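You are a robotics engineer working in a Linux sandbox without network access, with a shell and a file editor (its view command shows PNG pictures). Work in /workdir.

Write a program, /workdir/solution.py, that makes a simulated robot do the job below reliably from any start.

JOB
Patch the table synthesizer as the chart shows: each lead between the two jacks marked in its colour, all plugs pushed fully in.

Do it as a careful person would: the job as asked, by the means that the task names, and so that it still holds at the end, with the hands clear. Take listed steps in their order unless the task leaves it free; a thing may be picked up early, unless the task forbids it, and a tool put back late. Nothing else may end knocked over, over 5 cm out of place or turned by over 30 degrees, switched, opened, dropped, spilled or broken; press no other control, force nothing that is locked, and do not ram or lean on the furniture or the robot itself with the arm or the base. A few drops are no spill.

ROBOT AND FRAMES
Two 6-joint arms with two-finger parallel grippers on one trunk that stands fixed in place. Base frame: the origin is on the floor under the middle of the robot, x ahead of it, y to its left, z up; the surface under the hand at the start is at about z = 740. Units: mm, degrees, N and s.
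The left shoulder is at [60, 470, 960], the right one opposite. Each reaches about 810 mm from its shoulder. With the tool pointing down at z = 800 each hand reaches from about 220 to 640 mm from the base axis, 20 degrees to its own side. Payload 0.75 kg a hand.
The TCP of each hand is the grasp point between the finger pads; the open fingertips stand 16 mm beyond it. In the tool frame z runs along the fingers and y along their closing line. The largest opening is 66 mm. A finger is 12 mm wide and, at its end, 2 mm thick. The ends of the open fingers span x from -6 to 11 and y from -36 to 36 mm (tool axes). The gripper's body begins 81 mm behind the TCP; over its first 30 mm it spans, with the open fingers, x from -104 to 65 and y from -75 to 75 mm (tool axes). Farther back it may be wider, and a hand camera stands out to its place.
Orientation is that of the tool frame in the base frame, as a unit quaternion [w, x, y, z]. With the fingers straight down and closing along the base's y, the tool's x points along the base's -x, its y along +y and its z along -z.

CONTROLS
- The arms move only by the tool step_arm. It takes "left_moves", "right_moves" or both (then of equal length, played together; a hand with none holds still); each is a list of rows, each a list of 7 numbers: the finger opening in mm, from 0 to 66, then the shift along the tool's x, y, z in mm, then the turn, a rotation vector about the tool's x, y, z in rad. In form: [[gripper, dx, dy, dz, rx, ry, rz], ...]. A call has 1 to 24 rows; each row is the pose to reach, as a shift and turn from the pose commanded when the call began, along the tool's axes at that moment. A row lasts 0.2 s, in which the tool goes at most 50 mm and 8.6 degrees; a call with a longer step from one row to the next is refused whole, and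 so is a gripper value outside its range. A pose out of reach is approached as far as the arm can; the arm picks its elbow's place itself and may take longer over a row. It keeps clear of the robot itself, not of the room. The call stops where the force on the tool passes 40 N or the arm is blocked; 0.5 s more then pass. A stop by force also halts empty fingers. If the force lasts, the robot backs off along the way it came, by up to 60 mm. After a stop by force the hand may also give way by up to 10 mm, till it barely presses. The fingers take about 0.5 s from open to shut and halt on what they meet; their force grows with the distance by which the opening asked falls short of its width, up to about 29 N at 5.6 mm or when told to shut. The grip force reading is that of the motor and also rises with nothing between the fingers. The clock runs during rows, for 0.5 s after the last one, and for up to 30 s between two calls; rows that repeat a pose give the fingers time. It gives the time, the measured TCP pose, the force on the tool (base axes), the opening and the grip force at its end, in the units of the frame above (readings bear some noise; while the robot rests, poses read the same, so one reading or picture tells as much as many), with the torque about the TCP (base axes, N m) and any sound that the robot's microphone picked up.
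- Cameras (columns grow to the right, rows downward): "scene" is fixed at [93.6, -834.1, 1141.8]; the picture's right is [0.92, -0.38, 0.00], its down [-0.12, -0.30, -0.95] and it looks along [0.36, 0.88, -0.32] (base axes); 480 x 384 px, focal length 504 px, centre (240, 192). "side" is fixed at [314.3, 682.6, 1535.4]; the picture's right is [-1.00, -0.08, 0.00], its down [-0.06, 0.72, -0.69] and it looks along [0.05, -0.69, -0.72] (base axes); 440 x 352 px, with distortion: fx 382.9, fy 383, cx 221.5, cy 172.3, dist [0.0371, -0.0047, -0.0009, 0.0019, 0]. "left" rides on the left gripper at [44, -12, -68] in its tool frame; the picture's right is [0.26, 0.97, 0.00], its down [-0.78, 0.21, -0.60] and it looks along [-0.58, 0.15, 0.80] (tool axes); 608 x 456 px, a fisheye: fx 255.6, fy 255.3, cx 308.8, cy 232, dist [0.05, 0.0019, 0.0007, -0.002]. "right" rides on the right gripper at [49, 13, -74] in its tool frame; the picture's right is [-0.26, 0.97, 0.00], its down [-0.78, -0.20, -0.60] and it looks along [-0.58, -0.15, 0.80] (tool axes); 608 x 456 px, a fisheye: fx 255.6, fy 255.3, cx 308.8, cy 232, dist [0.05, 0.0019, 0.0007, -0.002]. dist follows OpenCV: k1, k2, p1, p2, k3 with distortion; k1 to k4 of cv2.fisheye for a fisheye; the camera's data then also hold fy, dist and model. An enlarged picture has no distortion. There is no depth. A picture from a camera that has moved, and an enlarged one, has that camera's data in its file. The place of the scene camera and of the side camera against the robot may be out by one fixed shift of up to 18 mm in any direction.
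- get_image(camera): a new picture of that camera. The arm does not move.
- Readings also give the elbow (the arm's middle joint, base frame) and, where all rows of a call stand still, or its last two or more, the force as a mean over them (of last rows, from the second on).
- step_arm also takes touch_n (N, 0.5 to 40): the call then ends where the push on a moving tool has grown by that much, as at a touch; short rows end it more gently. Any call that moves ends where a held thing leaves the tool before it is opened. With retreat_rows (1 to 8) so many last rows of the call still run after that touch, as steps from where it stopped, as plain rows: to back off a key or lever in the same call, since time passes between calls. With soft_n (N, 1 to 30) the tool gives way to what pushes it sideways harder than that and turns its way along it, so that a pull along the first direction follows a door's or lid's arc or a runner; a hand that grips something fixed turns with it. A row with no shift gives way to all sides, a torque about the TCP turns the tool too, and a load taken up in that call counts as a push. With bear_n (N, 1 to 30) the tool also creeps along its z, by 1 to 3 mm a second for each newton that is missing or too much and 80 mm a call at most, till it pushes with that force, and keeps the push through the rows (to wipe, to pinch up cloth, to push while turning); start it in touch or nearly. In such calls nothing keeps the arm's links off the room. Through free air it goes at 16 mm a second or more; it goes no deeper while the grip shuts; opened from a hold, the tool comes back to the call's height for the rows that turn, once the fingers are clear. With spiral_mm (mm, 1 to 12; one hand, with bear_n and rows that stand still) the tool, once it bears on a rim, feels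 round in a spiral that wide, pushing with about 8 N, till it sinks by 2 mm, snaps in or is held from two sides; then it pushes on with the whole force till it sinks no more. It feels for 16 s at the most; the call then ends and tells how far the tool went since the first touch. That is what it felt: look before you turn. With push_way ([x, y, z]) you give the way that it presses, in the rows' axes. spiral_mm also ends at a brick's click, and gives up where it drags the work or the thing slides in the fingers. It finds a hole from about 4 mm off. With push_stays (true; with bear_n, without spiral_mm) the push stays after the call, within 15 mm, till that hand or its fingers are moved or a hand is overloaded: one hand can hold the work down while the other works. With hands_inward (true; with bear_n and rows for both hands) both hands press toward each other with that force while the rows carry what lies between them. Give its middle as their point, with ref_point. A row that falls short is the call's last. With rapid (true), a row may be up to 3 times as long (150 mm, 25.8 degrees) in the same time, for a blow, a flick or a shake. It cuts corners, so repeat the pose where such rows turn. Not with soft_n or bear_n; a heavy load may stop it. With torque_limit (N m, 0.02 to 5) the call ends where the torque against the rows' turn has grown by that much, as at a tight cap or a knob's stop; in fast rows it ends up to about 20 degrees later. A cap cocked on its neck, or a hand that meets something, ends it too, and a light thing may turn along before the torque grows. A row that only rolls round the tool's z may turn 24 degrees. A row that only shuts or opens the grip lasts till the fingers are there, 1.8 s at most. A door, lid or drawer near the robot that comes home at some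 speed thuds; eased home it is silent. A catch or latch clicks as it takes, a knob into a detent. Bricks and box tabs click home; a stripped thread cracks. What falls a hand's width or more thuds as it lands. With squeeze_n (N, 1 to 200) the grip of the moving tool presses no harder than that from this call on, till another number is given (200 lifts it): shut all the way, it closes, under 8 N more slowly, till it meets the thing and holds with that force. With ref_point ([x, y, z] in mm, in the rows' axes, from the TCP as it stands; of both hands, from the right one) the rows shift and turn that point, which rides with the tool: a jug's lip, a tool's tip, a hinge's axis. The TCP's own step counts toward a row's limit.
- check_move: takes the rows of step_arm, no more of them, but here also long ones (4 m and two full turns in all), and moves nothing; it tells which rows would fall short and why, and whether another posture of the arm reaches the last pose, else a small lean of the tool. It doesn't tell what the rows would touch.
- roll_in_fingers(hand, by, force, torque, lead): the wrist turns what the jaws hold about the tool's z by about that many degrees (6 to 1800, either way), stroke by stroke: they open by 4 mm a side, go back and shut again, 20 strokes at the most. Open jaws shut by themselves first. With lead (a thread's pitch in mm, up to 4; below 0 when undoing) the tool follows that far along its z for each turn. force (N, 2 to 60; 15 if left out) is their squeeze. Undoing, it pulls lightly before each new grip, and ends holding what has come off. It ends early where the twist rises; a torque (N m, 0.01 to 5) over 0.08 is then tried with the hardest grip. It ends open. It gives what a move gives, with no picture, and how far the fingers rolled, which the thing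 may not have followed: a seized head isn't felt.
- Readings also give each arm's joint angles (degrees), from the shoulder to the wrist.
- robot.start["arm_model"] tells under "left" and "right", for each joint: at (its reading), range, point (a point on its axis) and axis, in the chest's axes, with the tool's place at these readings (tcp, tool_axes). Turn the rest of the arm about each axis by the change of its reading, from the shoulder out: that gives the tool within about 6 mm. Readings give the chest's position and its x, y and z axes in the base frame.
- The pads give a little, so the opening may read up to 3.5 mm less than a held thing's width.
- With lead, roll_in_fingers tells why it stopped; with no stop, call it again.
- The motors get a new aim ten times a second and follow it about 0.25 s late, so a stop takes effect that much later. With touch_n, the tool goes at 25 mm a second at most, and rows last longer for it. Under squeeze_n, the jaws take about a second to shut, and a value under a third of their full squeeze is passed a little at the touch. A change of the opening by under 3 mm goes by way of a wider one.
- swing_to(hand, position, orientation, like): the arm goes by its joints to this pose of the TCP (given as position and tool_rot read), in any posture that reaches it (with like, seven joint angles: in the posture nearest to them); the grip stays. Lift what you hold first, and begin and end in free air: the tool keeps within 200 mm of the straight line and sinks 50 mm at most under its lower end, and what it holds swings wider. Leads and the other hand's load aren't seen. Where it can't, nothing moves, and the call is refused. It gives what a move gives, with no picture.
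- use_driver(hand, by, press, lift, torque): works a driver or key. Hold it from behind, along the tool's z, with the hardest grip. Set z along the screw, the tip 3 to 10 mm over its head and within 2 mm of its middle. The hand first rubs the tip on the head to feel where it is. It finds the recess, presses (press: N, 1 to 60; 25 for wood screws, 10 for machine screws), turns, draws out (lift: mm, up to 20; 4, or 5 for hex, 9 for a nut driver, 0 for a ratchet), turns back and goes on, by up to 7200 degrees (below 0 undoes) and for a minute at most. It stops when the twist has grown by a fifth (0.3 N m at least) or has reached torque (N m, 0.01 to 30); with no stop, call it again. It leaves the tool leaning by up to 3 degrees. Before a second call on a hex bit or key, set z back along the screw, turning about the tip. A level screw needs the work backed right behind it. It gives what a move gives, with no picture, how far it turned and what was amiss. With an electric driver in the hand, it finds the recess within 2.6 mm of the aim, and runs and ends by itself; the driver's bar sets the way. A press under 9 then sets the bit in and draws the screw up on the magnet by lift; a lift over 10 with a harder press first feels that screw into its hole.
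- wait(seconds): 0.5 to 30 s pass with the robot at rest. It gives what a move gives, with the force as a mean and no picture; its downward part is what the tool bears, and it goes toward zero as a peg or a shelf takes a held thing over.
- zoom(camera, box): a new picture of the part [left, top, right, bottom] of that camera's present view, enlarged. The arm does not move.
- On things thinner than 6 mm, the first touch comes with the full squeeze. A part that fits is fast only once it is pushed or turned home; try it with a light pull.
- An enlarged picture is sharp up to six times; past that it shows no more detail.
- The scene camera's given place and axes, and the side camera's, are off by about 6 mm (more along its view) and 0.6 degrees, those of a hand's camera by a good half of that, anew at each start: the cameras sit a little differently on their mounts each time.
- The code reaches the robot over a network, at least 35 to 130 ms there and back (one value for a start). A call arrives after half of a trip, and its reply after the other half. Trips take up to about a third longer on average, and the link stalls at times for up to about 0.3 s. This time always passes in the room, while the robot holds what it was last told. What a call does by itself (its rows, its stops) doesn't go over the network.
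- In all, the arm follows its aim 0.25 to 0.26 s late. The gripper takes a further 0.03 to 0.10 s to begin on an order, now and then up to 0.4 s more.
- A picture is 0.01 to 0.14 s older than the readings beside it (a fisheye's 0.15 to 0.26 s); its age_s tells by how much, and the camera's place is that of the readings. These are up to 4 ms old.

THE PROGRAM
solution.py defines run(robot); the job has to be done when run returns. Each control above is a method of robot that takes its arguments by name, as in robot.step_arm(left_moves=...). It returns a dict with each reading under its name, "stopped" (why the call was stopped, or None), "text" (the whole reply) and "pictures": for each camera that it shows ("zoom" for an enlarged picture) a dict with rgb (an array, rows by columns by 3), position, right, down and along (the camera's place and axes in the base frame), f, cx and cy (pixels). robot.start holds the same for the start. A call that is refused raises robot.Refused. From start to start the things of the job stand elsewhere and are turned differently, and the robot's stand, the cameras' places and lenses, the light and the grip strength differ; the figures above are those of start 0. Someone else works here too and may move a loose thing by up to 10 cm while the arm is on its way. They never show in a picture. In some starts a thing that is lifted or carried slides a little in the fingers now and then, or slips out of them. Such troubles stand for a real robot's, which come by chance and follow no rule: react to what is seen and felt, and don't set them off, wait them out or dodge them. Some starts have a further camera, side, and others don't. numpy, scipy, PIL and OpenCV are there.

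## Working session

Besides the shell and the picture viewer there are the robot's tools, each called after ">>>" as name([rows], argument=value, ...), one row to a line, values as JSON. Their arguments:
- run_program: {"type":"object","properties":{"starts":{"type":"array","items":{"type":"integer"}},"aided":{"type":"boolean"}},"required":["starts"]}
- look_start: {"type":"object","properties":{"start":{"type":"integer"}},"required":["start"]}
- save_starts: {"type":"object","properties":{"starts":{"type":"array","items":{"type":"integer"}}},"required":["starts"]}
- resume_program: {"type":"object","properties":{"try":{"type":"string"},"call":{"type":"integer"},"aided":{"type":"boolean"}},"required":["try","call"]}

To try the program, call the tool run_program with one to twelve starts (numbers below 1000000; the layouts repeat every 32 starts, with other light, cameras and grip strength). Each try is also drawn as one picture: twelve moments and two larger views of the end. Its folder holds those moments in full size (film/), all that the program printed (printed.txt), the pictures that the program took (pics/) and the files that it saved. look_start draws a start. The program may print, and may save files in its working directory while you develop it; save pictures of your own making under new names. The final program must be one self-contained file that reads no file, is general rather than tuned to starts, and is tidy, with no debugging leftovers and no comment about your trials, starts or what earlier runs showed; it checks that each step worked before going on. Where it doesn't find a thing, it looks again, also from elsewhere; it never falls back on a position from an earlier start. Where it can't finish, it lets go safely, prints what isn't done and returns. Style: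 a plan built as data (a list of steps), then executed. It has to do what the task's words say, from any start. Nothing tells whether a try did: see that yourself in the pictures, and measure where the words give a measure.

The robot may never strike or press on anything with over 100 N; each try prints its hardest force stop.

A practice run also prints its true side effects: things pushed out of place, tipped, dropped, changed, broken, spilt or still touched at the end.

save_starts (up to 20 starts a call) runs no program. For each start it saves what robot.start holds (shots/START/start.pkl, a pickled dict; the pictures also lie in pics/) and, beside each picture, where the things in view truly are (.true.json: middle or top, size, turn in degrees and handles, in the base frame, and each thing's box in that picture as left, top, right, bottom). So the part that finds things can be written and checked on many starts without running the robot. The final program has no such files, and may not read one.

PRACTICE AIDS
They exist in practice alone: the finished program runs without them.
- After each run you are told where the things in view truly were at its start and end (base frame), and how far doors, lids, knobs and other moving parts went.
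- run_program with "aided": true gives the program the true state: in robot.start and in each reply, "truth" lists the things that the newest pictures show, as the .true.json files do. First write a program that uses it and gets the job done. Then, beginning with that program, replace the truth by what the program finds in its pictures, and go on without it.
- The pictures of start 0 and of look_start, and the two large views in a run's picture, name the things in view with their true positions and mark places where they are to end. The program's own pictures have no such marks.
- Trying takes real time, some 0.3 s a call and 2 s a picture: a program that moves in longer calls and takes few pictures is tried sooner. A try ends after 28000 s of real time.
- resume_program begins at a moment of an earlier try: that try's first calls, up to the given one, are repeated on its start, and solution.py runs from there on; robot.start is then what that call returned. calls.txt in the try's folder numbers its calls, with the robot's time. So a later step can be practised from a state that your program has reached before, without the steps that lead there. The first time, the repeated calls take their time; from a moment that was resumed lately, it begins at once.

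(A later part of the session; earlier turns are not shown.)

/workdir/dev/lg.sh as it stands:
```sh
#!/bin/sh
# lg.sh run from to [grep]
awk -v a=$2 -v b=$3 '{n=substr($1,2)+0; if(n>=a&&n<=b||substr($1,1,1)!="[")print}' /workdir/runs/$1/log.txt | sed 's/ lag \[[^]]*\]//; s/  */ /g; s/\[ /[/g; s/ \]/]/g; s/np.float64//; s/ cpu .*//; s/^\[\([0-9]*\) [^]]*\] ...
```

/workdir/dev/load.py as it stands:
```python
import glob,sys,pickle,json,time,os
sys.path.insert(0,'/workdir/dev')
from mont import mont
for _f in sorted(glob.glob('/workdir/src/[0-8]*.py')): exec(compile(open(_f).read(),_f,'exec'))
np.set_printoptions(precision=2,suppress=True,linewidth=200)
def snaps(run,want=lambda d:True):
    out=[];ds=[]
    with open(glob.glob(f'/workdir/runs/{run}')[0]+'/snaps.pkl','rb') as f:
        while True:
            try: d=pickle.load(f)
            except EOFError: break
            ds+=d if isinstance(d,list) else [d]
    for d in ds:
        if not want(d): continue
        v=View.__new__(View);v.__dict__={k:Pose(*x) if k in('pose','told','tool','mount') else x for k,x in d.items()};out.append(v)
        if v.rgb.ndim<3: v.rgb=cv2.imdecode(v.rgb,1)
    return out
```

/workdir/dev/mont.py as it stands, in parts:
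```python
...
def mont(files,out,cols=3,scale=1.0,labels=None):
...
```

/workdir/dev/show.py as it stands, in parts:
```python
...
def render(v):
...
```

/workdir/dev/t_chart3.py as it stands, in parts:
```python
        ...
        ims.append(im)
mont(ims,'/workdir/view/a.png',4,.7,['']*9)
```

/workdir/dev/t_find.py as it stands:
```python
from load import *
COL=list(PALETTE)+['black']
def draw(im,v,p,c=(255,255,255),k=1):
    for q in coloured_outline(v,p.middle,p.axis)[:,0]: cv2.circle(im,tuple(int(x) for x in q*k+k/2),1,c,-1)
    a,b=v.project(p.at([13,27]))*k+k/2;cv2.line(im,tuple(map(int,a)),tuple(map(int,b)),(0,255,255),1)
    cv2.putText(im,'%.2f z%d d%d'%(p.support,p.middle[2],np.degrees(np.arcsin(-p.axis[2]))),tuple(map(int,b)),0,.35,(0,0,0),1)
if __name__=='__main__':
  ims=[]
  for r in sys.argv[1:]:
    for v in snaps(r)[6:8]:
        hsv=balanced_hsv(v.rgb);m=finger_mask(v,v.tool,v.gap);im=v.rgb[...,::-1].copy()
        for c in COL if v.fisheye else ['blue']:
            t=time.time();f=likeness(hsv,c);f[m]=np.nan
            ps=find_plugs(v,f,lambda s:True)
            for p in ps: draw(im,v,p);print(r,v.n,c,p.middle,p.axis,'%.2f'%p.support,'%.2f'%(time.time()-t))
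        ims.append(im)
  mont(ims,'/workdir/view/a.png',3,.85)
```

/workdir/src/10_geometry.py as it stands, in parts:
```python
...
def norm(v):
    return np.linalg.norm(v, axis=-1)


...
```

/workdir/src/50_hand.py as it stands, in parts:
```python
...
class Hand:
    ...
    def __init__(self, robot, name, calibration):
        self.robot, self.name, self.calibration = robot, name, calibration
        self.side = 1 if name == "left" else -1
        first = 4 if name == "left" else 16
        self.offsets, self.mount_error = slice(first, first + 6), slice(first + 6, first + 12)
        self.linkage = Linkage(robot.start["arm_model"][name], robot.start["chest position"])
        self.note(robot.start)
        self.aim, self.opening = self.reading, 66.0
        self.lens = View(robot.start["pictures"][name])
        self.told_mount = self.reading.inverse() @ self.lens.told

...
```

>>> run_program(starts=[14,2,29,19])

```text
start 14: the program ran to its end; ended at 348 s after 280 calls; force stops 0; side effects: none; picture: runs/014_start14/film.png
truly, at the start (base frame, mm): red patch lead middle [432.0, -313.0, 744.0]; red plug middle [394.0, -225.0, 746.0], turned -165.0 degrees; red plug middle [429.0, -217.0, 746.0], turned -168.0 degrees; yellow patch lead middle [458.0, 392.0, 745.0]; yellow plug middle [409.0, 316.0, 746.0], turned -39.0 degrees; yellow plug middle [444.0, 298.0, 747.0], turned -28.0 degrees; pink patch lead middle [537.0, 297.0, 743.0]; pink plug middle [580.0, 210.0, 746.0], turned 142.0 degrees; pink plug middle [611.0, 233.0, 746.0], turned -155.0 degrees; green patch lead middle [338.0, -338.0, 743.0]; green plug middle [304.0, -247.0, 746.0], turned 29.0 degrees; green plug middle [342.0, -241.0, 746.0], turned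 177.0 degrees; purple patch lead middle [558.0, -352.0, 743.0]; purple plug middle [583.0, -258.0, 746.0], turned 130.0 degrees; purple plug middle [617.0, -275.0, 746.0], turned -5.0 degrees; blue patch lead middle [342.0, 365.0, 743.0]
truly, at the end (base frame, mm): red patch lead middle [467.0, 106.0, 869.0]; red plug middle [433.0, 155.0, 807.0], turned -33.0 degrees; red plug middle [429.0, 44.0, 807.0], turned 2.0 degrees; yellow patch lead middle [451.0, 78.0, 862.0]; yellow plug middle [427.0, -12.0, 807.0], turned 16.0 degrees; yellow plug middle [401.0, 156.0, 807.0], turned -18.0 degrees; pink patch lead middle [355.0, 91.0, 831.0]; pink plug middle [399.0, 100.0, 808.0], turned 156.0 degrees; pink plug middle [337.0, 159.0, 807.0], turned 156.0 degrees; green patch lead middle [314.0, 5.0, 797.0]; green plug middle [227.0, 24.0, 676.0], turned -59.0 degrees; green plug middle [397.0, 44.0, 807.0], turned 18.0 degrees; purple patch lead middle [558.0, -352.0, 743.0]; purple plug middle [583.0, -258.0, 746.0], turned 130.0 degrees; purple plug middle [617.0, -275.0, 746.0], turned -5.0 degrees; blue patch lead middle [342.0, 365.0, 743.0]
273 green no loose green plug was found within reach
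[0, 1, 3, 5, 8, 9, 12]

start 2: the program ran to its end; ended at 346 s after 262 calls; force stops 0; side effects: none; picture: runs/014_start2/film.png
truly, at the start (base frame, mm): red patch lead middle [494.0, -340.0, 743.0]; red plug middle [444.0, -259.0, 746.0], turned 140.0 degrees; red plug middle [479.0, -243.0, 746.0], turned 46.0 degrees; yellow patch lead middle [457.0, 396.0, 743.0]; yellow plug middle [447.0, 300.0, 746.0], turned 54.0 degrees; yellow plug middle [484.0, 303.0, 746.0], turned 121.0 degrees; pink patch lead middle [650.0, 288.0, 743.0]; pink plug middle [629.0, 194.0, 746.0], turned 13.0 degrees; pink plug middle [666.0, 192.0, 746.0], turned 160.0 degrees; green patch lead middle [388.0, -327.0, 743.0]; green plug middle [364.0, -233.0, 746.0], turned 24.0 degrees; green plug middle [402.0, -231.0, 746.0], turned 172.0 degrees; purple patch lead middle [668.0, -315.0, 743.0]; purple plug middle [616.0, -233.0, 746.0], turned 177.0 degrees; purple plug middle [652.0, -219.0, 746.0], turned 42.0 degrees; blue patch lead middle [362.0, 337.0, 743.0]
truly, at the end (base frame, mm): red patch lead middle [469.0, 62.0, 858.0]; red plug middle [492.0, 39.0, 807.0], turned 27.0 degrees; red plug middle [482.0, 150.0, 807.0], turned 167.0 degrees; yellow patch lead middle [492.0, 56.0, 833.0]; yellow plug middle [498.0, -17.0, 807.0], turned 122.0 degrees; yellow plug middle [451.0, 147.0, 808.0], turned 163.0 degrees; pink patch lead middle [454.0, 155.0, 847.0]; pink plug middle [387.0, 141.0, 807.0], turned -167.0 degrees; pink plug middle [455.0, 91.0, 807.0], turned -167.0 degrees; green patch lead middle [388.0, -327.0, 743.0]; green plug middle [364.0, -233.0, 746.0], turned 24.0 degrees; green plug middle [402.0, -231.0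, 746.0], turned 172.0 degrees; purple patch lead middle [668.0, -315.0, 743.0]; blue patch lead middle [362.0, 337.0, 743.0]; blue plug middle [353.0, 241.0, 746.0], turned 21.0 degrees; blue plug middle [391.0, 245.0, 746.0], turned 168.0 degrees
216 pink the fingers stand 0.0 mm apart, which is not a plug
[0, 1, 3, 5, 8, 12]

start 29: the program ran to its end; ended at 346 s after 287 calls; force stops 0; side effects: none; picture: runs/014_start29/film.png
truly, at the start (base frame, mm): red patch lead middle [427.0, -453.0, 743.0]; red plug middle [422.0, -357.0, 746.0], turned 33.0 degrees; red plug middle [459.0, -362.0, 746.0], turned 12.0 degrees; yellow patch lead middle [457.0, 298.0, 743.0]; yellow plug middle [440.0, 202.0, 746.0], turned 34.0 degrees; yellow plug middle [478.0, 203.0, 746.0], turned 134.0 degrees; pink patch lead middle [691.0, 259.0, 743.0]; pink plug middle [657.0, 168.0, 746.0], turned 6.0 degrees; pink plug middle [695.0, 162.0, 746.0], turned 152.0 degrees; green patch lead middle [306.0, -395.0, 742.0]; green plug middle [336.0, -303.0, 746.0], turned -29.0 degrees; green plug middle [369.0, -322.0, 746.0], turned -29.0 degrees; purple patch lead middle [658.0, -430.0, 743.0]; purple plug middle [610.0, -346.0, 746.0], turned 174.0 degrees; purple plug middle [647.0, -334.0, 746.0], turned 39.0 degrees; blue patch lead middle [352.0, 298.0, 743.0]
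truly, at the end (base frame, mm): red patch lead middle [537.0, 13.0, 877.0]; red plug middle [501.0, 61.0, 807.0], turned -51.0 degrees; red plug middle [512.0, -50.0, 807.0], turned 28.0 degrees; yellow patch lead middle [506.0, -18.0, 867.0]; yellow plug middle [470.0, 58.0, 807.0], turned 159.0 degrees; yellow plug middle [518.0, -106.0, 807.0], turned -89.0 degrees; pink patch lead middle [471.0, 107.0, 788.0]; pink plug middle [406.0, 52.0, 807.0], turned -166.0 degrees; pink plug middle [607.0, 96.0, 747.0], turned 67.0 degrees; green patch lead middle [469.0, -149.0, 815.0]; green plug middle [481.0, -53.0, 807.0], turned 27.0 degrees; green plug middle [369.0, -223.0, 758.0], turned -117.0 degrees; purple patch lead middle [658.0, -430.0, 743.0]; purple plug middle [610.0, -346.0, 746.0], turned 174.0 degrees; purple plug middle [647.0, -334.0, 746.0], turned 39.0 degrees; blue patch lead middle [352.0, 298.0, 743.0]
121 yellow the yellow plug is not where it was seen
217 pink the fingers stand 0.0 mm apart, which is not a plug
247 pink the fingers stand 0.0 mm apart, which is not a plug
[0, 1, 3, 8, 9, 12]

start 19: the program ran to its end; ended at 336 s after 268 calls; force stops 0; side effects: none; picture: runs/014_start19/film.png
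truly, at the start (base frame, mm): red patch lead middle [401.0, -325.0, 743.0]; red plug middle [399.0, -229.0, 746.0], turned 118.0 degrees; red plug middle [436.0, -236.0, 746.0], turned 10.0 degrees; yellow patch lead middle [408.0, 357.0, 743.0]; yellow plug middle [386.0, 263.0, 746.0], turned 31.0 degrees; yellow plug middle [423.0, 261.0, 746.0], turned 131.0 degrees; pink patch lead middle [568.0, 362.0, 743.0]; pink plug middle [551.0, 266.0, 746.0], turned 16.0 degrees; pink plug middle [589.0, 267.0, 746.0], turned 163.0 degrees; green patch lead middle [302.0, -360.0, 743.0]; green plug middle [312.0, -263.0, 746.0], turned 4.0 degrees; green plug middle [348.0, -274.0, 746.0], turned 151.0 degrees; purple patch lead middle [559.0, -369.0, 743.0]; purple plug middle [549.0, -272.0, 746.0], turned 164.0 degrees; purple plug middle [587.0, -277.0, 746.0], turned 155.0 degrees; blue patch lead middle [300.0, 361.0, 743.0]
truly, at the end (base frame, mm): red patch lead middle [469.0, 81.0, 859.0]; red plug middle [445.0, 37.0, 807.0], turned 31.0 degrees; red plug middle [430.0, 148.0, 807.0], turned -49.0 degrees; yellow patch lead middle [451.0, 68.0, 854.0]; yellow plug middle [399.0, 144.0, 807.0], turned 160.0 degrees; yellow plug middle [452.0, -18.0, 807.0], turned -72.0 degrees; pink patch lead middle [410.0, 131.0, 850.0]; pink plug middle [335.0, 135.0, 807.0], turned 160.0 degrees; pink plug middle [406.0, 88.0, 807.0], turned -104.0 degrees; green patch lead middle [416.0, 66.0, 892.0]; green plug middle [375.0, 84.0, 807.0], turned 29.0 degrees; green plug middle [413.0, 33.0, 807.0], turned 29.0 degrees; purple patch lead middle [559.0, -369.0, 743.0]; purple plug middle [549.0, -272.0, 746.0], turned 164.0 degrees; purple plug middle [587.0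, -277.0, 746.0], turned 155.0 degrees; blue patch lead middle [300.0, 361.0, 743.0]
[0, 1, 3, 5, 6, 8, 9, 12]
```

```bash
cd /workdir; for r in 14 2 29 19; do echo == $r; grep -E "push_in|SETBACK|>> plug_in|>> find_panel|>> pass|ledge|<< pick|bearings False" runs/014_start$r/log.txt | sed 's/Plug([^)]*th/th/; s/cpu.*//; s/  */ /g; s/^\[\([0-9]*\) \([0-9]*\)[^]]*\]/\1,\2s/' | awk '{ if ($3=="push_in") printf " %s:%s,%s", $1,$5,$NF; else if ($3=="plug_in") printf "\n%s %s",$1,$4; else if ($3=="pick") printf " pick@%s:%s",$1,$NF; else if ($3=="ledge") printf " ledge%s",$NF; else if ($3=="bearings") printf " nobear"; else printf " %s",$0}'; echo; done; ls runs/014_start14/pics | head -5; cat dev/mont.py
```

```text
== 14
 0,0s >> find_panel [l] 14,18s >> find_panel [r]
31,42s [red] pick@40,54s:91.3 ledge0] 55,71s:th38,True
59,74s [red] pick@68,86s:37.7 77,96s:th44,True
81,100s [yellow] pick@93,114s:97.0 ledge-90] 110,137s:th39,True
114,140s [yellow] pick@129,158s:38.3 141,171s:th44,True
145,175s [pink] pick@155,189s:81.5 ledge-90] 173,213s:th37,True
177,217s [pink] pick@190,234s:39.7 202,247s:th40,True
206,250s [green] pick@216,264s:89.5 ledge0] 232,282s:th41,True
236,285s [green] 273,340s SETBACK no loose green plug was found within reach
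== 2
 0,0s >> find_panel [l] 14,18s >> find_panel [r]
35,49s [red] pick@45,64s:91.9 ledge0] 61,83s:th39,True
65,87s [red] pick@78,101s:43.8 78,101s >> pass_across [r, 43.8, True] pick@93,126s:41.7 103,136s:th42,True
107,140s [yellow] pick@116,151s:93.1 ledge-90] 134,175s:th37,True
138,178s [yellow] pick@148,194s:69.8 ledge-90] 166,214s:th39,True
170,217s [pink] pick@180,231s:80.9 ledge-90] 198,255s:th39,True
202,258s [pink] 216,283s SETBACK the fingers stand 0.0 mm apart, which is not a plug
222,288s [pink] pick@241,315s:79.8 ledge-90] 257,339s:th21,True
== 29
 0,0s >> find_panel [l] 14,16s >> find_panel [r]
31,40s [red] pick@41,54s:90.2 ledge0] 56,73s:th41,True
60,76s [red] pick@71,88s:42.5 80,98s:th45,True
84,102s [yellow] pick@94,116s:92.6 ledge-90] 111,138s:th37,True
115,141s [yellow] 121,153s SETBACK the yellow plug is not where it was seen
127,157s [yellow] pick@138,168s:43.5 138,168s >> pass_across [l, 43.5, True] pick@160,195s:46.5 171,205s:th48,True
175,208s [pink] pick@186,225s:92.0 ledge-90] 203,247s:th38,True
207,251s [pink] 217,263s SETBACK the fingers stand 0.0 mm apart, which is not a plug
223,267s [pink] 247,293s SETBACK the fingers stand 0.0 mm apart, which is not a plug
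253,297s [green] pick@265,319s:89.0 ledge0] 282,338s:th43,True
== 19
 0,0s >> find_panel [l] 14,17s >> find_panel [r]
31,42s [red] pick@41,60s:91.0 ledge0] 58,80s:th41,True
62,84s [red] pick@71,95s:42.1 82,106s:th45,True
86,110s [yellow] pick@96,124s:94.1 ledge-90] 113,147s:th38,True
117,150s [yellow] pick@127,166s:51.6 ledge-90] 144,185s:th38,True
148,188s [pink] pick@158,201s:75.9 ledge-90] 175,223s:th35,True
179,227s [pink] pick@189,241s:109.4 ledge-90] 206,261s:th38,True
210,264s [green] pick@221,282s:90.8 ledge0] 237,302s:th39,True
241,306s [green] pick@253,318s:44.9 263,328s:th52,True
000_left.json
000_left.png
000_right.json
000_right.png
000_scene.json
import sys,cv2,numpy as np
def mont(files,out,cols=3,scale=1.0,labels=None):
    ims=[cv2.imread(f) if isinstance(f,str) else f for f in files]
    ims=[i if i is not None else np.zeros((100,100,3),np.uint8) for i in ims]
    ims=[cv2.resize(i,None,fx=scale,fy=scale,interpolation=cv2.INTER_CUBIC if scale>1 else cv2.INTER_AREA) for i in ims]
    h=max(i.shape[0] for i in ims);w=max(i.shape[1] for i in ims)
    rows=(len(ims)+cols-1)//cols
    M=np.zeros((rows*h,cols*w,3),np.uint8)
    for k,i in enumerate(ims):
        r,c=divmod(k,cols);M[r*h:r*h+i.shape[0],c*w:c*w+i.shape[1]]=i
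        lab=labels[k] if labels else (files[k][-28:] if isinstance(files[k],str) else str(k))
        cv2.putText(M,lab,(c*w+3,r*h+14),0,0.45,(0,255,255),1)
    cv2.imwrite(out,M)
if __name__=='__main__':
    mont(sys.argv[4:],sys.argv[1],int(sys.argv[2]),float(sys.argv[3]))
```

```bash
cd /workdir; cat > dev/wat.py <<'E'
# wat.py run [n...] : debug scene zooms (last one if no n)
import sys,glob,json,numpy as np
from mont import mont
fs=[];args=sys.argv[1:]
def scene(run):
    out=[]
    for f in sorted(glob.glob(f'/workdir/runs/{run}/pics/*zoom*.json'),key=lambda f:int(f.split('/')[-1].split('_')[0])):
        p=json.load(open(f))['position']
        if np.linalg.norm(np.subtract(p,json.load(open(f'/workdir/runs/{run}/pics/000_scene.json'))['position']))<5: out.append(f[:-4]+'png')
    return out
for i,a in enumerate(args):
    if 'start' in a:
        S=scene(a)
        if i+1==len(args) or 'start' in args[i+1]: fs.append(S[-1])
    elif a=='all': fs+=S
    else: fs.append(S[int(a)])
c=2 if len(fs)<=4 else 3 if len(fs)<=9 else 4
mont(fs,'/workdir/view/a.png',c,{2:1.4,3:1,4:.85}[c])
E
ls runs/014_start14/pics | tail -4; cd dev; python3 wat.py 014_start{14,2,29,19}
```

```text
310_zoom.json
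310_zoom.png
315_zoom.json
315_zoom.png
```

View /workdir/view/a.png

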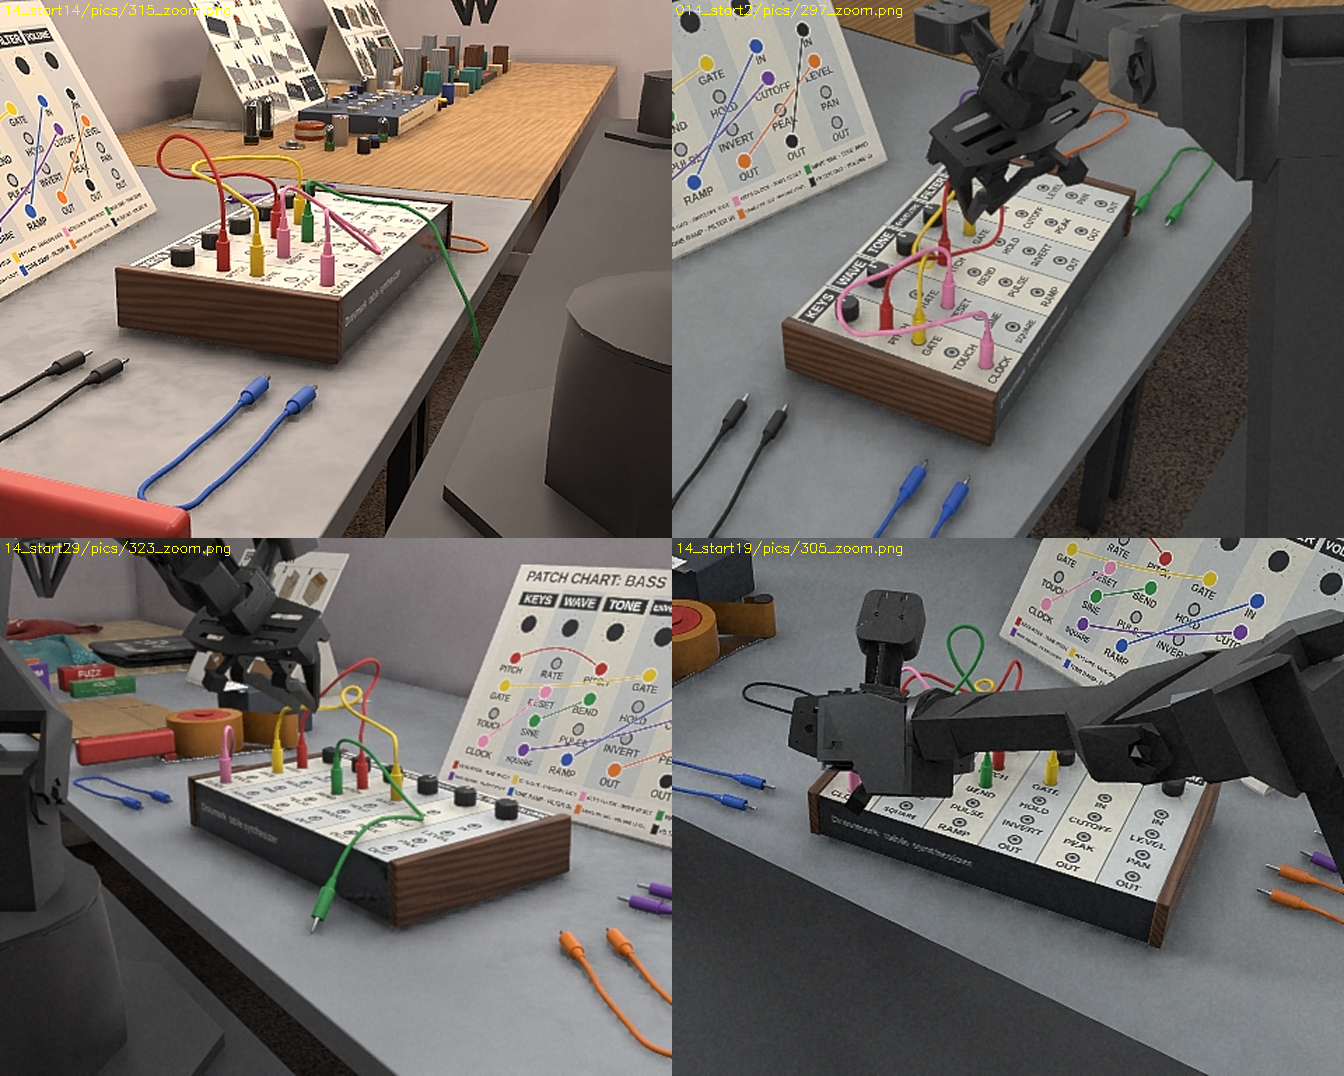

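```bash
cd /workdir/dev; W=200 sh lg.sh 014_start29 207 247 | grep -v "grasp \[r" | sed 's/strain 0.0//' | head -70; python3 show.py 014_start29 209-213 225-243
```

```text
207 >> plug_in [pink]
207 >> search [pink]
208 l move [130.2 203.5 162.3] err [1.5 -2.7 -1.3] [-0. 0.4 0.1] F [-8.2, 5.9, -1.1] gap 65.9 0.1  {'rest': 1, 'opening': 66}
209 l bearings True [0.2 0. -0.] [-0.02 -0.04 -0.02] 4
210 << plugs_near [l, [151.37 176.44 -49.5], pink] -> [Plug([154.4 176.4 -47.] [0.94 -0.28 -0.21] th102 s0.89)]
210 << grasp [l, Plug([154.4 176.4 -47.] [0.94 -0.28 -0.21] th102 s0.89)] -> [16.3, Pose([149. 184. -37.] z[0.05 -0.64 -0.77])]
210 << search [pink] -> [l, Plug([154.4 176.4 -47.] [0.94 -0.28 -0.21] th102 s0.89)]
210 >> pick [l, Plug([154.4 176.4 -47.] [0.94 -0.28 -0.21] th102 s0.89), pink]
210 << grasp [l, Plug([154.4 176.4 -47.] [0.94 -0.28 -0.21] th102 s0.89)] -> [16.3, Pose([149. 184. -37.] z[0.05 -0.64 -0.77])]
212 l move [151.5 195.4 -21.3] err [0.3 -2.1 0.1] [-0.3 -0. -0.3] F [-4.3, 1.5, 1.2] gap 31.9 0.1 strain 0.9 {'rest': 1, 'opening': 32}
213 << plugs_near [l, [154.45 176.4 -46.96], pink] -> [Plug([155.6 174.8 -49.4] [0.98 -0.2 -0.01] th91 s0.76)]
213 << grasp [l, Plug([155.6 174.8 -49.4] [0.98 -0.2 -0.01] th91 s0.76)] -> [72.7, Pose([150. 180. -37.] z[0.05 -0.53 -0.85])]
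214 l move [154.1 185. -30.1] err [1.2 1.3 0.7] [-0.4 0.4 0.4] F [-8.0, 4.5, 2.5] gap 21.1 0.0 strain 2.4 {'opening': 21, 'pace': 12}
215 l move [160. 178.2 -39.7] err [6. 4. 6.3] [-0.3 -0.7 1.] F [-4.4, 6.0, 5.5] gap 21.1 0.0 strain 1.5 {'pace': 8, 'push': array([0., 0., 0.])}
216 l move [155.5 175.2 -46.1] err [0. 0. 0.] [0. 0. 0.] F [-8.3, 6.1, 2.1] gap 0.0 18.0 strain 2.6 {'opening': 0}
217 l move [152.1 179.5 -12.7] err [-2.9 -0.8 -0.1] [-0.2 -0.2 -0.4] F [8.6, -4.2, -2.2] gap 0.0 17.8 strain 0.9 {'pace': 20}
217 SETBACK the fingers stand 0.0 mm apart, which is not a plug
218 >> recover []
219 l move [151.6 179.5 -29.9] err [-0.5 -0. 2.8] [0. -0. 0.] F [-7.1, 3.8, 1.9] gap 0.0 17.6 strain 2.5 {'squeeze_n': 200, 'push': array([0., 0., 0.])}
220 l move [150.7 178.9 -30.9] err [-0.9 -0.6 -1.] [0. 0.3 0.] F [2.4, -0.6, -1.6] gap 0.0 18.8 strain 2.2 {'push': array([0., 0., 0.])}
221 l move [153.2 186.1 -34.7] err [0. 0. 0.] [0. 0. 0.] F [5.6, 1.8, -2.4] gap 20.1 0.1 strain 2.9 {'opening': 21}
222 l move [148.1 221.2 56.2] err [-1.1 -1.5 1.3] [-0.1 -0.1 -0.2] F [-1.3, -0.4, -2.3] gap 21.1 0.1 strain 3.8 {'pace': 25}
222 << recover [] -> None
223 >> plug_in [pink]
223 >> search [pink]
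225 l move [129.9 207.3 170.5] err [1.1 1.2 6.9] [-0.1 -0.3 0.] F [5.0, -2.6, 0.4] gap 65.9 0.1  {'rest': 1, 'opening': 66}
226 l bearings True [-0.1 -0.3 0.1] [-0.02 0.03 -0.04] 4
227 << plugs_near [l, [160.17 159.91 -49.5], pink] -> [Plug([154. 164.2 -47.6] [0.85 -0.5 -0.15] th100 s0.63)]
227 << grasp [l, Plug([154. 164.2 -47.6] [0.85 -0.5 -0.15] th100 s0.63)] -> [293.5, Pose([147. 169. -38.] z[0.23 -0.33 -0.91])]
228 << plugs_near [l, [106.25 186.37 -49.5], pink] -> [Plug([151.5 166.7 -34.5] [0.55 -0.37 -0.75] th144 s0.47)]
229 << plugs_near [l, [96.27 190.36 -49.5], pink] -> [Plug([152.1 166.3 -34.8] [0.55 -0.38 -0.74] th143 s0.43)]
230 l move [28.6 228.7 135.8] err [-2.1 -0.5 -2.9] [0.1 0.1 0.4] F [2.5, -2.4, 1.0] gap 65.9 0.0  {'rest': 1, 'opening': 66}
232 << plugs_near [l, [84.26 193.99 -49.5], pink] -> []
233 << plugs_near [l, [100.51 187.14 -49.5], pink] -> [Plug([154.4 163.7 -49.] [-0.87 0.49 0.04] th-87 s0.43)]
234 << plugs_near [l, [71.85 196.64 -49.5], pink] -> []
235 << plugs_near [l, [157.84 161.47 -49.5], pink] -> [Plug([153.7 166.2 -38.5] [0.62 -0.5 -0.6] th134 s0.62)]
235 << grasp [l, Plug([153.7 166.2 -38.5] [0.62 -0.5 -0.6] th134 s0.62)] -> [9.3, Pose([148. 170. -32.] z[0.05 -0.74 -0.67])]
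235 << search [pink] -> [l, Plug([153.7 166.2 -38.5] [0.62 -0.5 -0.6] th134 s0.62)]
235 >> pick [l, Plug([153.7 166.2 -38.5] [0.62 -0.5 -0.6] th134 s0.62), pink]
235 << grasp [l, Plug([153.7 166.2 -38.5] [0.62 -0.5 -0.6] th134 s0.62)] -> [9.3, Pose([148. 170. -32.] z[0.05 -0.74 -0.67])]
236 l move [149.9 186.3 -17.7] err [0.3 -0.4 0.9] [-0.1 -0.1 -0.1] F [-5.5, 2.9, 2.2] gap 31.9 0.1  {'rest': 1, 'opening': 32}
237 << plugs_near [l, [153.73 166.18 -38.52], pink] -> [Plug([154.1 163.2 -48.7] [0.89 -0.45 -0.06] th94 s0.71)]
237 << grasp [l, Plug([154.1 163.2 -48.7] [0.89 -0.45 -0.06] th94 s0.71)] -> [371.1, Pose([146. 167. -38.] z[0.23 -0.33 -0.91])]
238 l move [148. 169.6 -6.9] err [4. -3.2 10.9] [-0.9 -1. 0.] F [1.3, 0.6, 7.2] gap 31.9 0.1 strain 0.6 {'rest': 1, 'opening': 32}
239 << plugs_near [l, [154.13 163.24 -48.7], pink] -> [Plug([154. 163.1 -48.2] [0.86 -0.49 -0.1] th97 s0.84)]
239 << grasp [l, Plug([154. 163.1 -48.2] [0.86 -0.49 -0.1] th97 s0.84)] -> [401.8, Pose([146. 167. -38.] z[0.23 -0.33 -0.91])]
240 l move [148. 172.1 -6.4] err [4.2 -0.5 11.5] [-0.5 -0.9 0.3] F [0.0, 1.7, 9.4] gap 31.9 0.0 strain 4.2 {'rest': 1, 'opening': 32}
241 << plugs_near [l, [153.97 163.09 -48.18], pink] -> [Plug([153.5 164.3 -48.1] [0.87 -0.48 -0.11] th97 s0.86)]
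241 << grasp [l, Plug([153.5 164.3 -48.1] [0.87 -0.48 -0.11] th97 s0.86)] -> [384.1, Pose([145. 168. -38.] z[0.23 -0.33 -0.91])]
242 l move [148.6 173.8 -8.5] err [5.2 -0.1 9.3] [-0.5 -0.7 0.4] F [-1.1, 3.7, 12.1] gap 31.9 0.1 strain 1.9 {'rest': 1, 'opening': 32}
243 << plugs_near [l, [153.45 164.31 -48.12], pink] -> [Plug([153.5 166.1 -46.1] [0.83 -0.48 -0.28] th109 s0.84)]
244 l move [153.2 167. -15.1] err [6.5 -2. 15.5] [-1.2 -1.2 0.5] F [-3.2, 4.7, 15.0] gap 21.1 0.3 strain 1.6 {'opening': 21, 'pace': 12}
245 l move [162. 162.2 -24.4] err [11.1 -0.8 22.5] [-1.7 -1.7 1.1] F [-1.1, 5.2, 17.9] gap 20.7 0.1 strain 0.7 {'pace': 8, 'push': array([0., 0., 0.])}
246 l move [157.7 151.6 -21.8] err [0. 0. 0.] [0. 0. 0.] F [3.8, -2.4, 16.0] gap 0.0 17.8 strain 0.3 {'opening': 0}
247 l move [152.7 155. 1.7] err [-2.5 -0.1 -10.4] [0.7 1. -0.2] F [8.8, -5.3, -1.1] gap 0.0 17.9  {'pace': 20}
247 SETBACK the fingers stand 0.0 mm apart, which is not a plug
```

View /workdir/view/a.png

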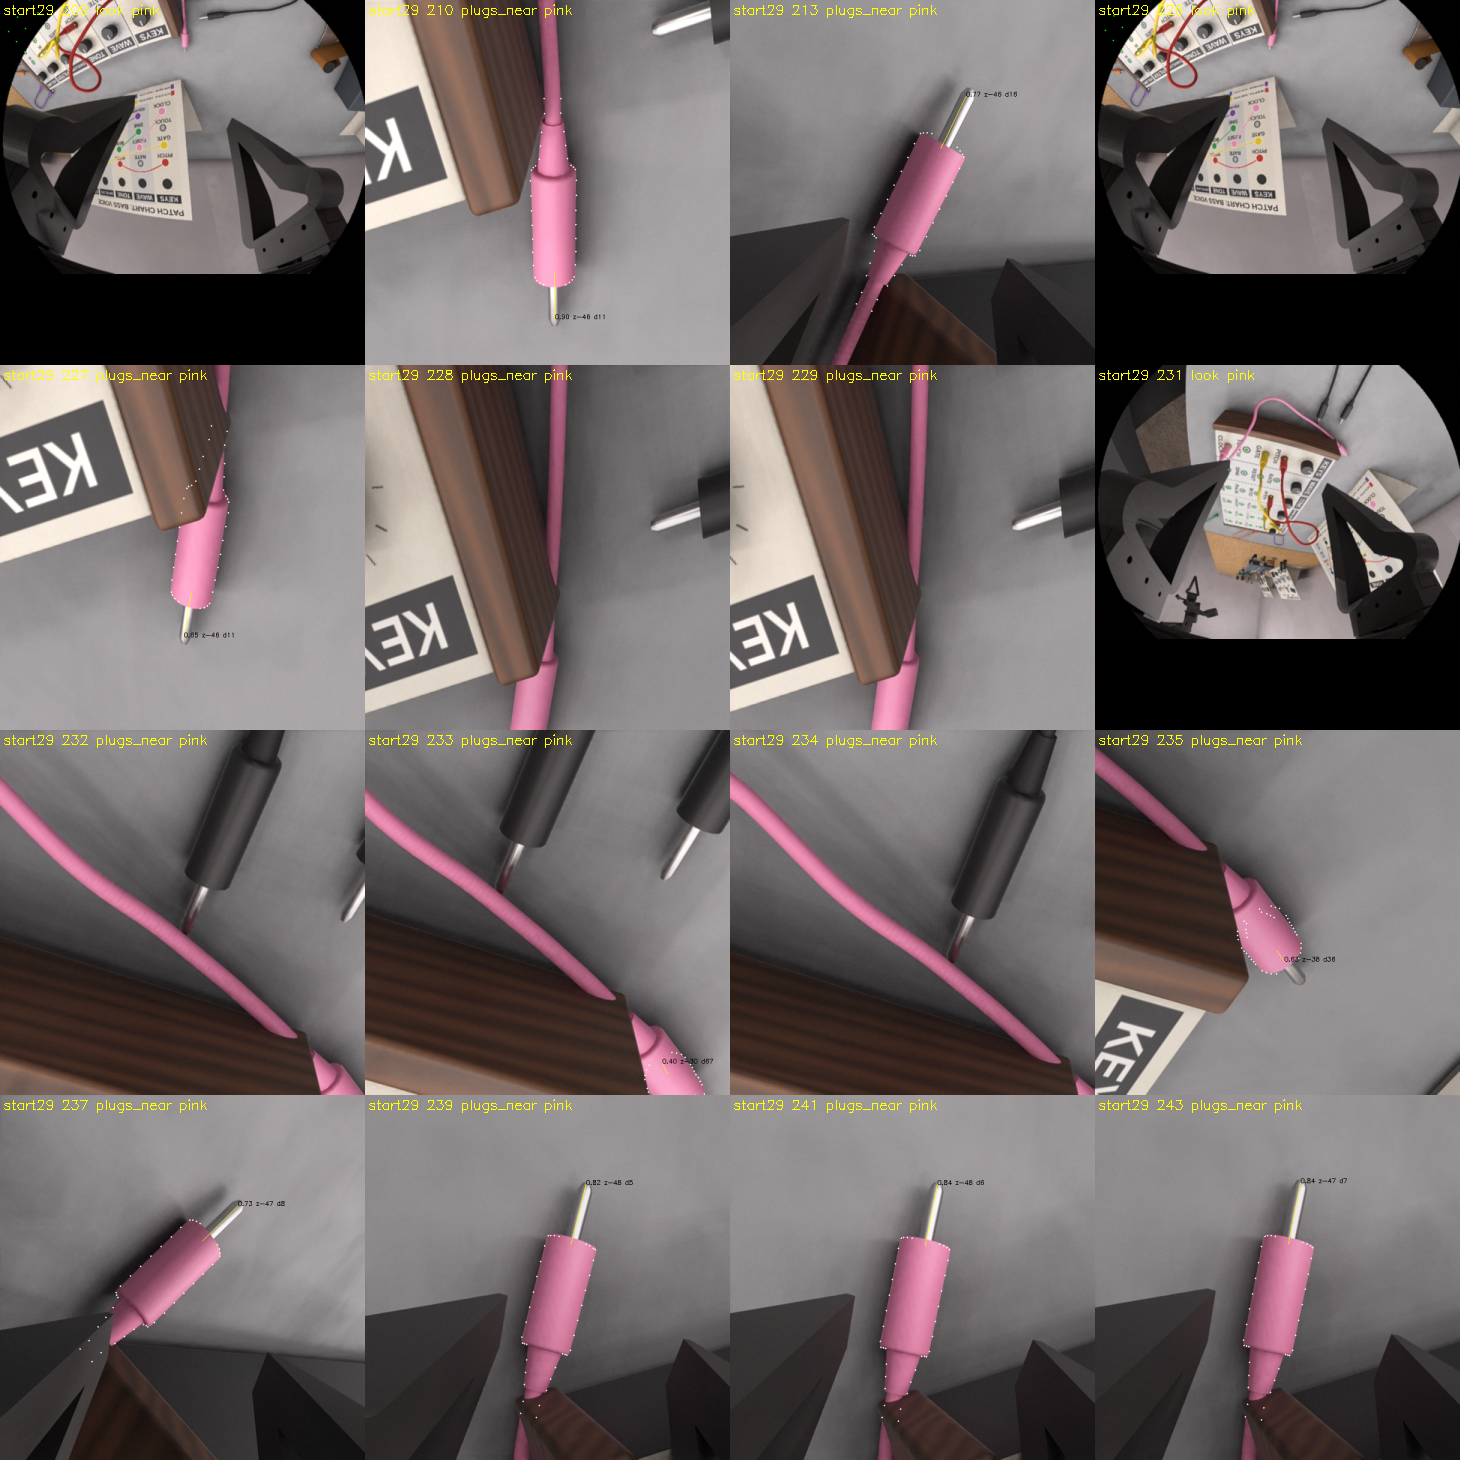

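```bash
cd /workdir/dev; W=180 sh lg.sh 014_start2 202 257 "<< (plugs_near|held|grasp .l|ledge)|move" | sed 's/strain 0.0//; s/<< grasp \[l, Plug([^)]*)\]/grasp/; s/<< plugs_near \[l, \[[^]]*\], pink\]/near/; s/err \(\[[^]]*\]\) \[[^]]*\]/\1/; s/{.*//' | awk '$1<217||$1>232'; W=180 sh lg.sh 014_start29 115 121 "near|search"; python3 show.py 014_start2 205-213 014_start29 117-121 014_start14 221 227 229 238
```

```text
203 l move [129.6 208.5 162.7] [-1.7 0.4 0.1] F [-5.4, 2.9, -0.9] gap 66.0 0.1  
205 near -> [Plug([152.6 177.3 -47.4] [0.93 -0.32 -0.17] th100 s0.79)]
205 grasp -> [9.4, Pose([150. 182. -36.] z[-0.14 -0.38 -0.91])]
205 grasp -> [9.4, Pose([150. 182. -36.] z[-0.14 -0.38 -0.91])]
207 l move [156.6 187.5 -17.9] [0.6 -2.3 -0.5] F [1.4, -0.6, 2.0] gap 32.1 0.0 strain 2.3 
208 near -> [Plug([155.9 179.4 -45.1] [0.79 -0.5 -0.35] th114 s0.60)]
208 grasp -> [7.1, Pose([153. 187. -38.] z[-0.14 -0.63 -0.77])]
211 l move [159.9 196.5 -19.4] [1.4 -2.7 2.] F [-1.0, -0.5, 0.8] gap 32.1 0.1  
212 near -> [Plug([156. 180.3 -46.1] [0.79 -0.55 -0.28] th110 s0.59)]
212 grasp -> [9.2, Pose([152. 186. -38.] z[-0.14 -0.73 -0.67])]
213 l move [153. 189.5 -34.1] [-3. -1.4 -0.6] F [0.8, -0.1, 1.4] gap 21.0 0.0  
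214 l move [154.7 179.3 -42.3] [1.2 1.5 3.2] F [-7.1, 2.4, 2.9] gap 21.0 0.1  
215 l move [154.7 178. -43.4] [0. 0. 0.] F [-6.0, 3.2, 2.5] gap 0.0 26.1  
216 l move [157. 184.2 -12.2] [0.8 -1.1 -0.6] F [6.0, -1.5, -2.9] gap 0.0 26.0  
233 near -> [Plug([153.3 175.4 -48.] [0.9 -0.42 -0.12] th98 s0.76)]
233 grasp -> [13.9, Pose([150. 184. -38.] z[-0.14 -0.73 -0.67])]
233 grasp -> [13.9, Pose([150. 184. -38.] z[-0.14 -0.73 -0.67])]
236 l move [154.9 199.6 -27.5] [-1.1 1.2 -3.5] F [-6.1, 1.4, 2.4] gap 31.8 0.0  
237 near -> [Plug([154.3 176.3 -49.] [0.9 -0.44 -0.04] th93 s0.77)]
237 grasp -> [28.8, Pose([151. 184. -38.] z[-0.14 -0.63 -0.77])]
238 l move [154.6 186.9 -32.2] [-0.5 -0.8 -0.4] F [-6.8, 2.5, 1.8] gap 20.7 0.0  
239 l move [152.7 177. -42.9] [0.1 0.5 2.8] F [-7.4, 3.3, 4.5] gap 20.7 0.1  
240 l move [154.2 176.7 -44.7] [0. 0. 0.] F [-6.4, 3.4, 2.2] gap 10.5 33.4  
241 l move [156.6 183.2 -12.3] [1. 0.2 -0.2] F [8.4, -2.0, -2.2] gap 10.5 32.6  
241 << ledge [l, 5, 3] -> [[64. 180. 3.], -90]
243 l move [63. 194.5 36.] [-0.9 1.5 -2.] F [5.5, -2.5, -0.7] gap 10.5 32.8  
245 l move [64.1 191.5 11.5] [0.2 -0.5 -3.5] F [-2.6, 1.9, 1.1] gap 11.4 5.6  
246 l move [67.4 189.7 -17.1] [3.4 5.1 1.9] F [-4.2, 5.9, 2.8] gap 11.7 2.7  
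247 l move [63.4 196.3 -17.8] [-0.5 0.3 -0.8] F [5.2, -3.7, -2.1] gap 10.5 33.1  
248 l move [64.2 201.8 55.4] [0.1 1.9 2.4] F [0.0, -0.6, -3.3] gap 10.5 32.9  
249 << held_plug [l, 40] -> Plug([2. 0.1 16.2] [0.34 0. 0.94] th20 s0.43)
250 l move [14. 84.3 78.2] [0.5 -0.6 1.7] F [1.7, -1.0, 2.1] gap 10.5 32.8  
252 l move [14.4 84.5 40.1] [0.9 -0.4 0.6] F [1.2, -0.7, 2.2] gap 10.5 33.0  
254 << held_plug [l, 20.0] -> Plug([1.9 0.2 16.7] [0.35 -0. 0.94] th21 s0.40)
255 l move [13.8 85.4 35.5] [0.7 0.6 0.5] F [4.4, -4.5, -2.0] gap 10.5 33.3  
256 l move [12.4 84.7 29.4] [-0.7 -0. -1.6] F [0.6, 0.3, 2.9] gap 10.5 33.8  
257 l move [12.7 84.9 18.6] [-0.4 0.1 0.6] F [-0.1, -1.5, 14.7] gap 10.5 32.9  
115 >> search [yellow]
118 << plugs_near [l, [24.54 189.01 -49.5], yellow] -> [Plug([31.1 189.6 -36.4] [-0.71 0.16 -0.68] th-134 s0.94)]
118 << search [yellow] -> [l, Plug([31.1 189.6 -36.4] [-0.71 0.16 -0.68] th-134 s0.94)]
121 << plugs_near [l, [31.11 189.62 -36.37], yellow] -> []
```

View /workdir/view/a.png

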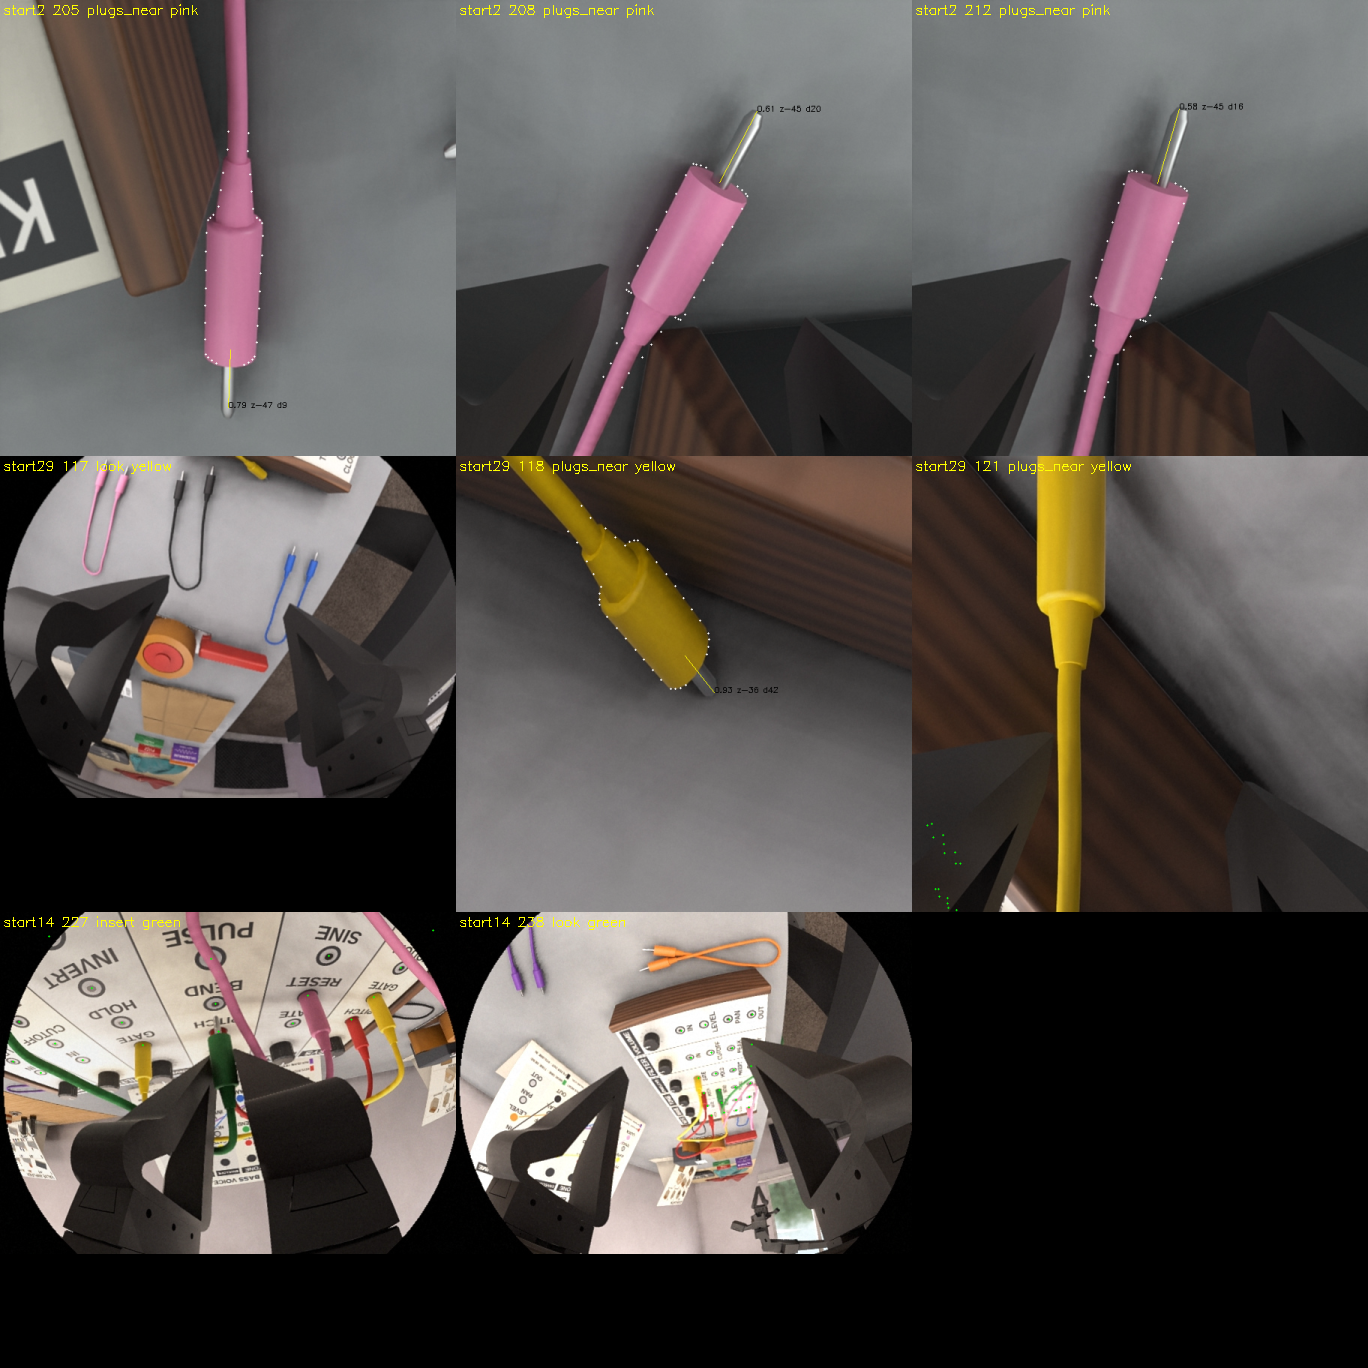

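```bash
cd /workdir/dev; grep -h "^\[[0-9]* [0-9.]* [0-9]*\] {" ../runs/014_start{14,29}/log.txt | sed 's/array//g; s/np.float..//g; s/np.int64//g; s/  */ /g' | cut -c1-700; python3 - <<'E'
from show import *
V=snaps('014_start14',lambda d:d['by']=='look' and d['hand']=='right' and d['n']<245)
V=[v for v in V if v.n>24];print([v.n for v in V])
mont([render(v) for v in V[:9]],'/workdir/view/a.png',3,.8,[str(v.n) for v in V])
E
```

```text
[28 38.0 65] {'yellow': ([ 53.67, 281.25, -49.5 ]), 'blue': ([-73.06, 248.2 , -49.5 ]), 'pink': ([186.56, 207.81, -49.5 ]), 'black': ([ 84.36, 269.81, -49.5 ]), 'red': ([ 59.71, -243.26, -49.5 ]), 'orange': ([ 101.54, -244.22, -49.5 ]), 'green': ([ -29.66, -260.47, -49.5 ]), 'purple': ([ 247.08, -281.67, -49.5 ])} {'yellow': (0.99316365), 'blue': (0.9993832), 'pink': (0.81659156), 'black': (0.8980939), 'red': (0.99796957), 'orange': (0.9529148), 'green': (0.95887697), 'purple': (0.95752436)}
[31 42.3 73] {'red': ((0), (8)), 'orange': ((15), (21)), 'yellow': ((1), (12)), 'green': ((6), (9)), 'blue': ((11), (16)), 'purple': ((7), (17)), 'pink': ((3), (5)), 'black': ((19), (20))}
[28 35.6 62] {'yellow': ([ -2.8 , 284.64, -49.5 ]), 'blue': ([-91.37, 294.85, -49.5 ]), 'pink': ([210.12, 235.01, -49.5 ]), 'black': ([ 86.02, 236.48, -49.5 ]), 'red': ([ -69.82, -267.72, -49.5 ]), 'orange': ([ 41.37, -312.1 , -49.5 ]), 'green': ([-120.34, -231.26, -49.5 ]), 'purple': ([ 118.24, -270.9 , -49.5 ])} {'yellow': (0.97510237), 'blue': (0.9844406), 'pink': (0.92378026), 'black': (0.83535904), 'red': (0.9558757), 'orange': (0.99282897), 'green': (0.99682266), 'purple': (0.9933803)}
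[31 40.0 69] {'red': ((0), (8)), 'orange': ((15), (21)), 'yellow': ((1), (12)), 'green': ((6), (9)), 'blue': ((11), (16)), 'purple': ((7), (17)), 'pink': ((3), (5)), 'black': ((19), (20))}
[26, 28, 30, 33, 61, 209, 238, 240, 243]
```

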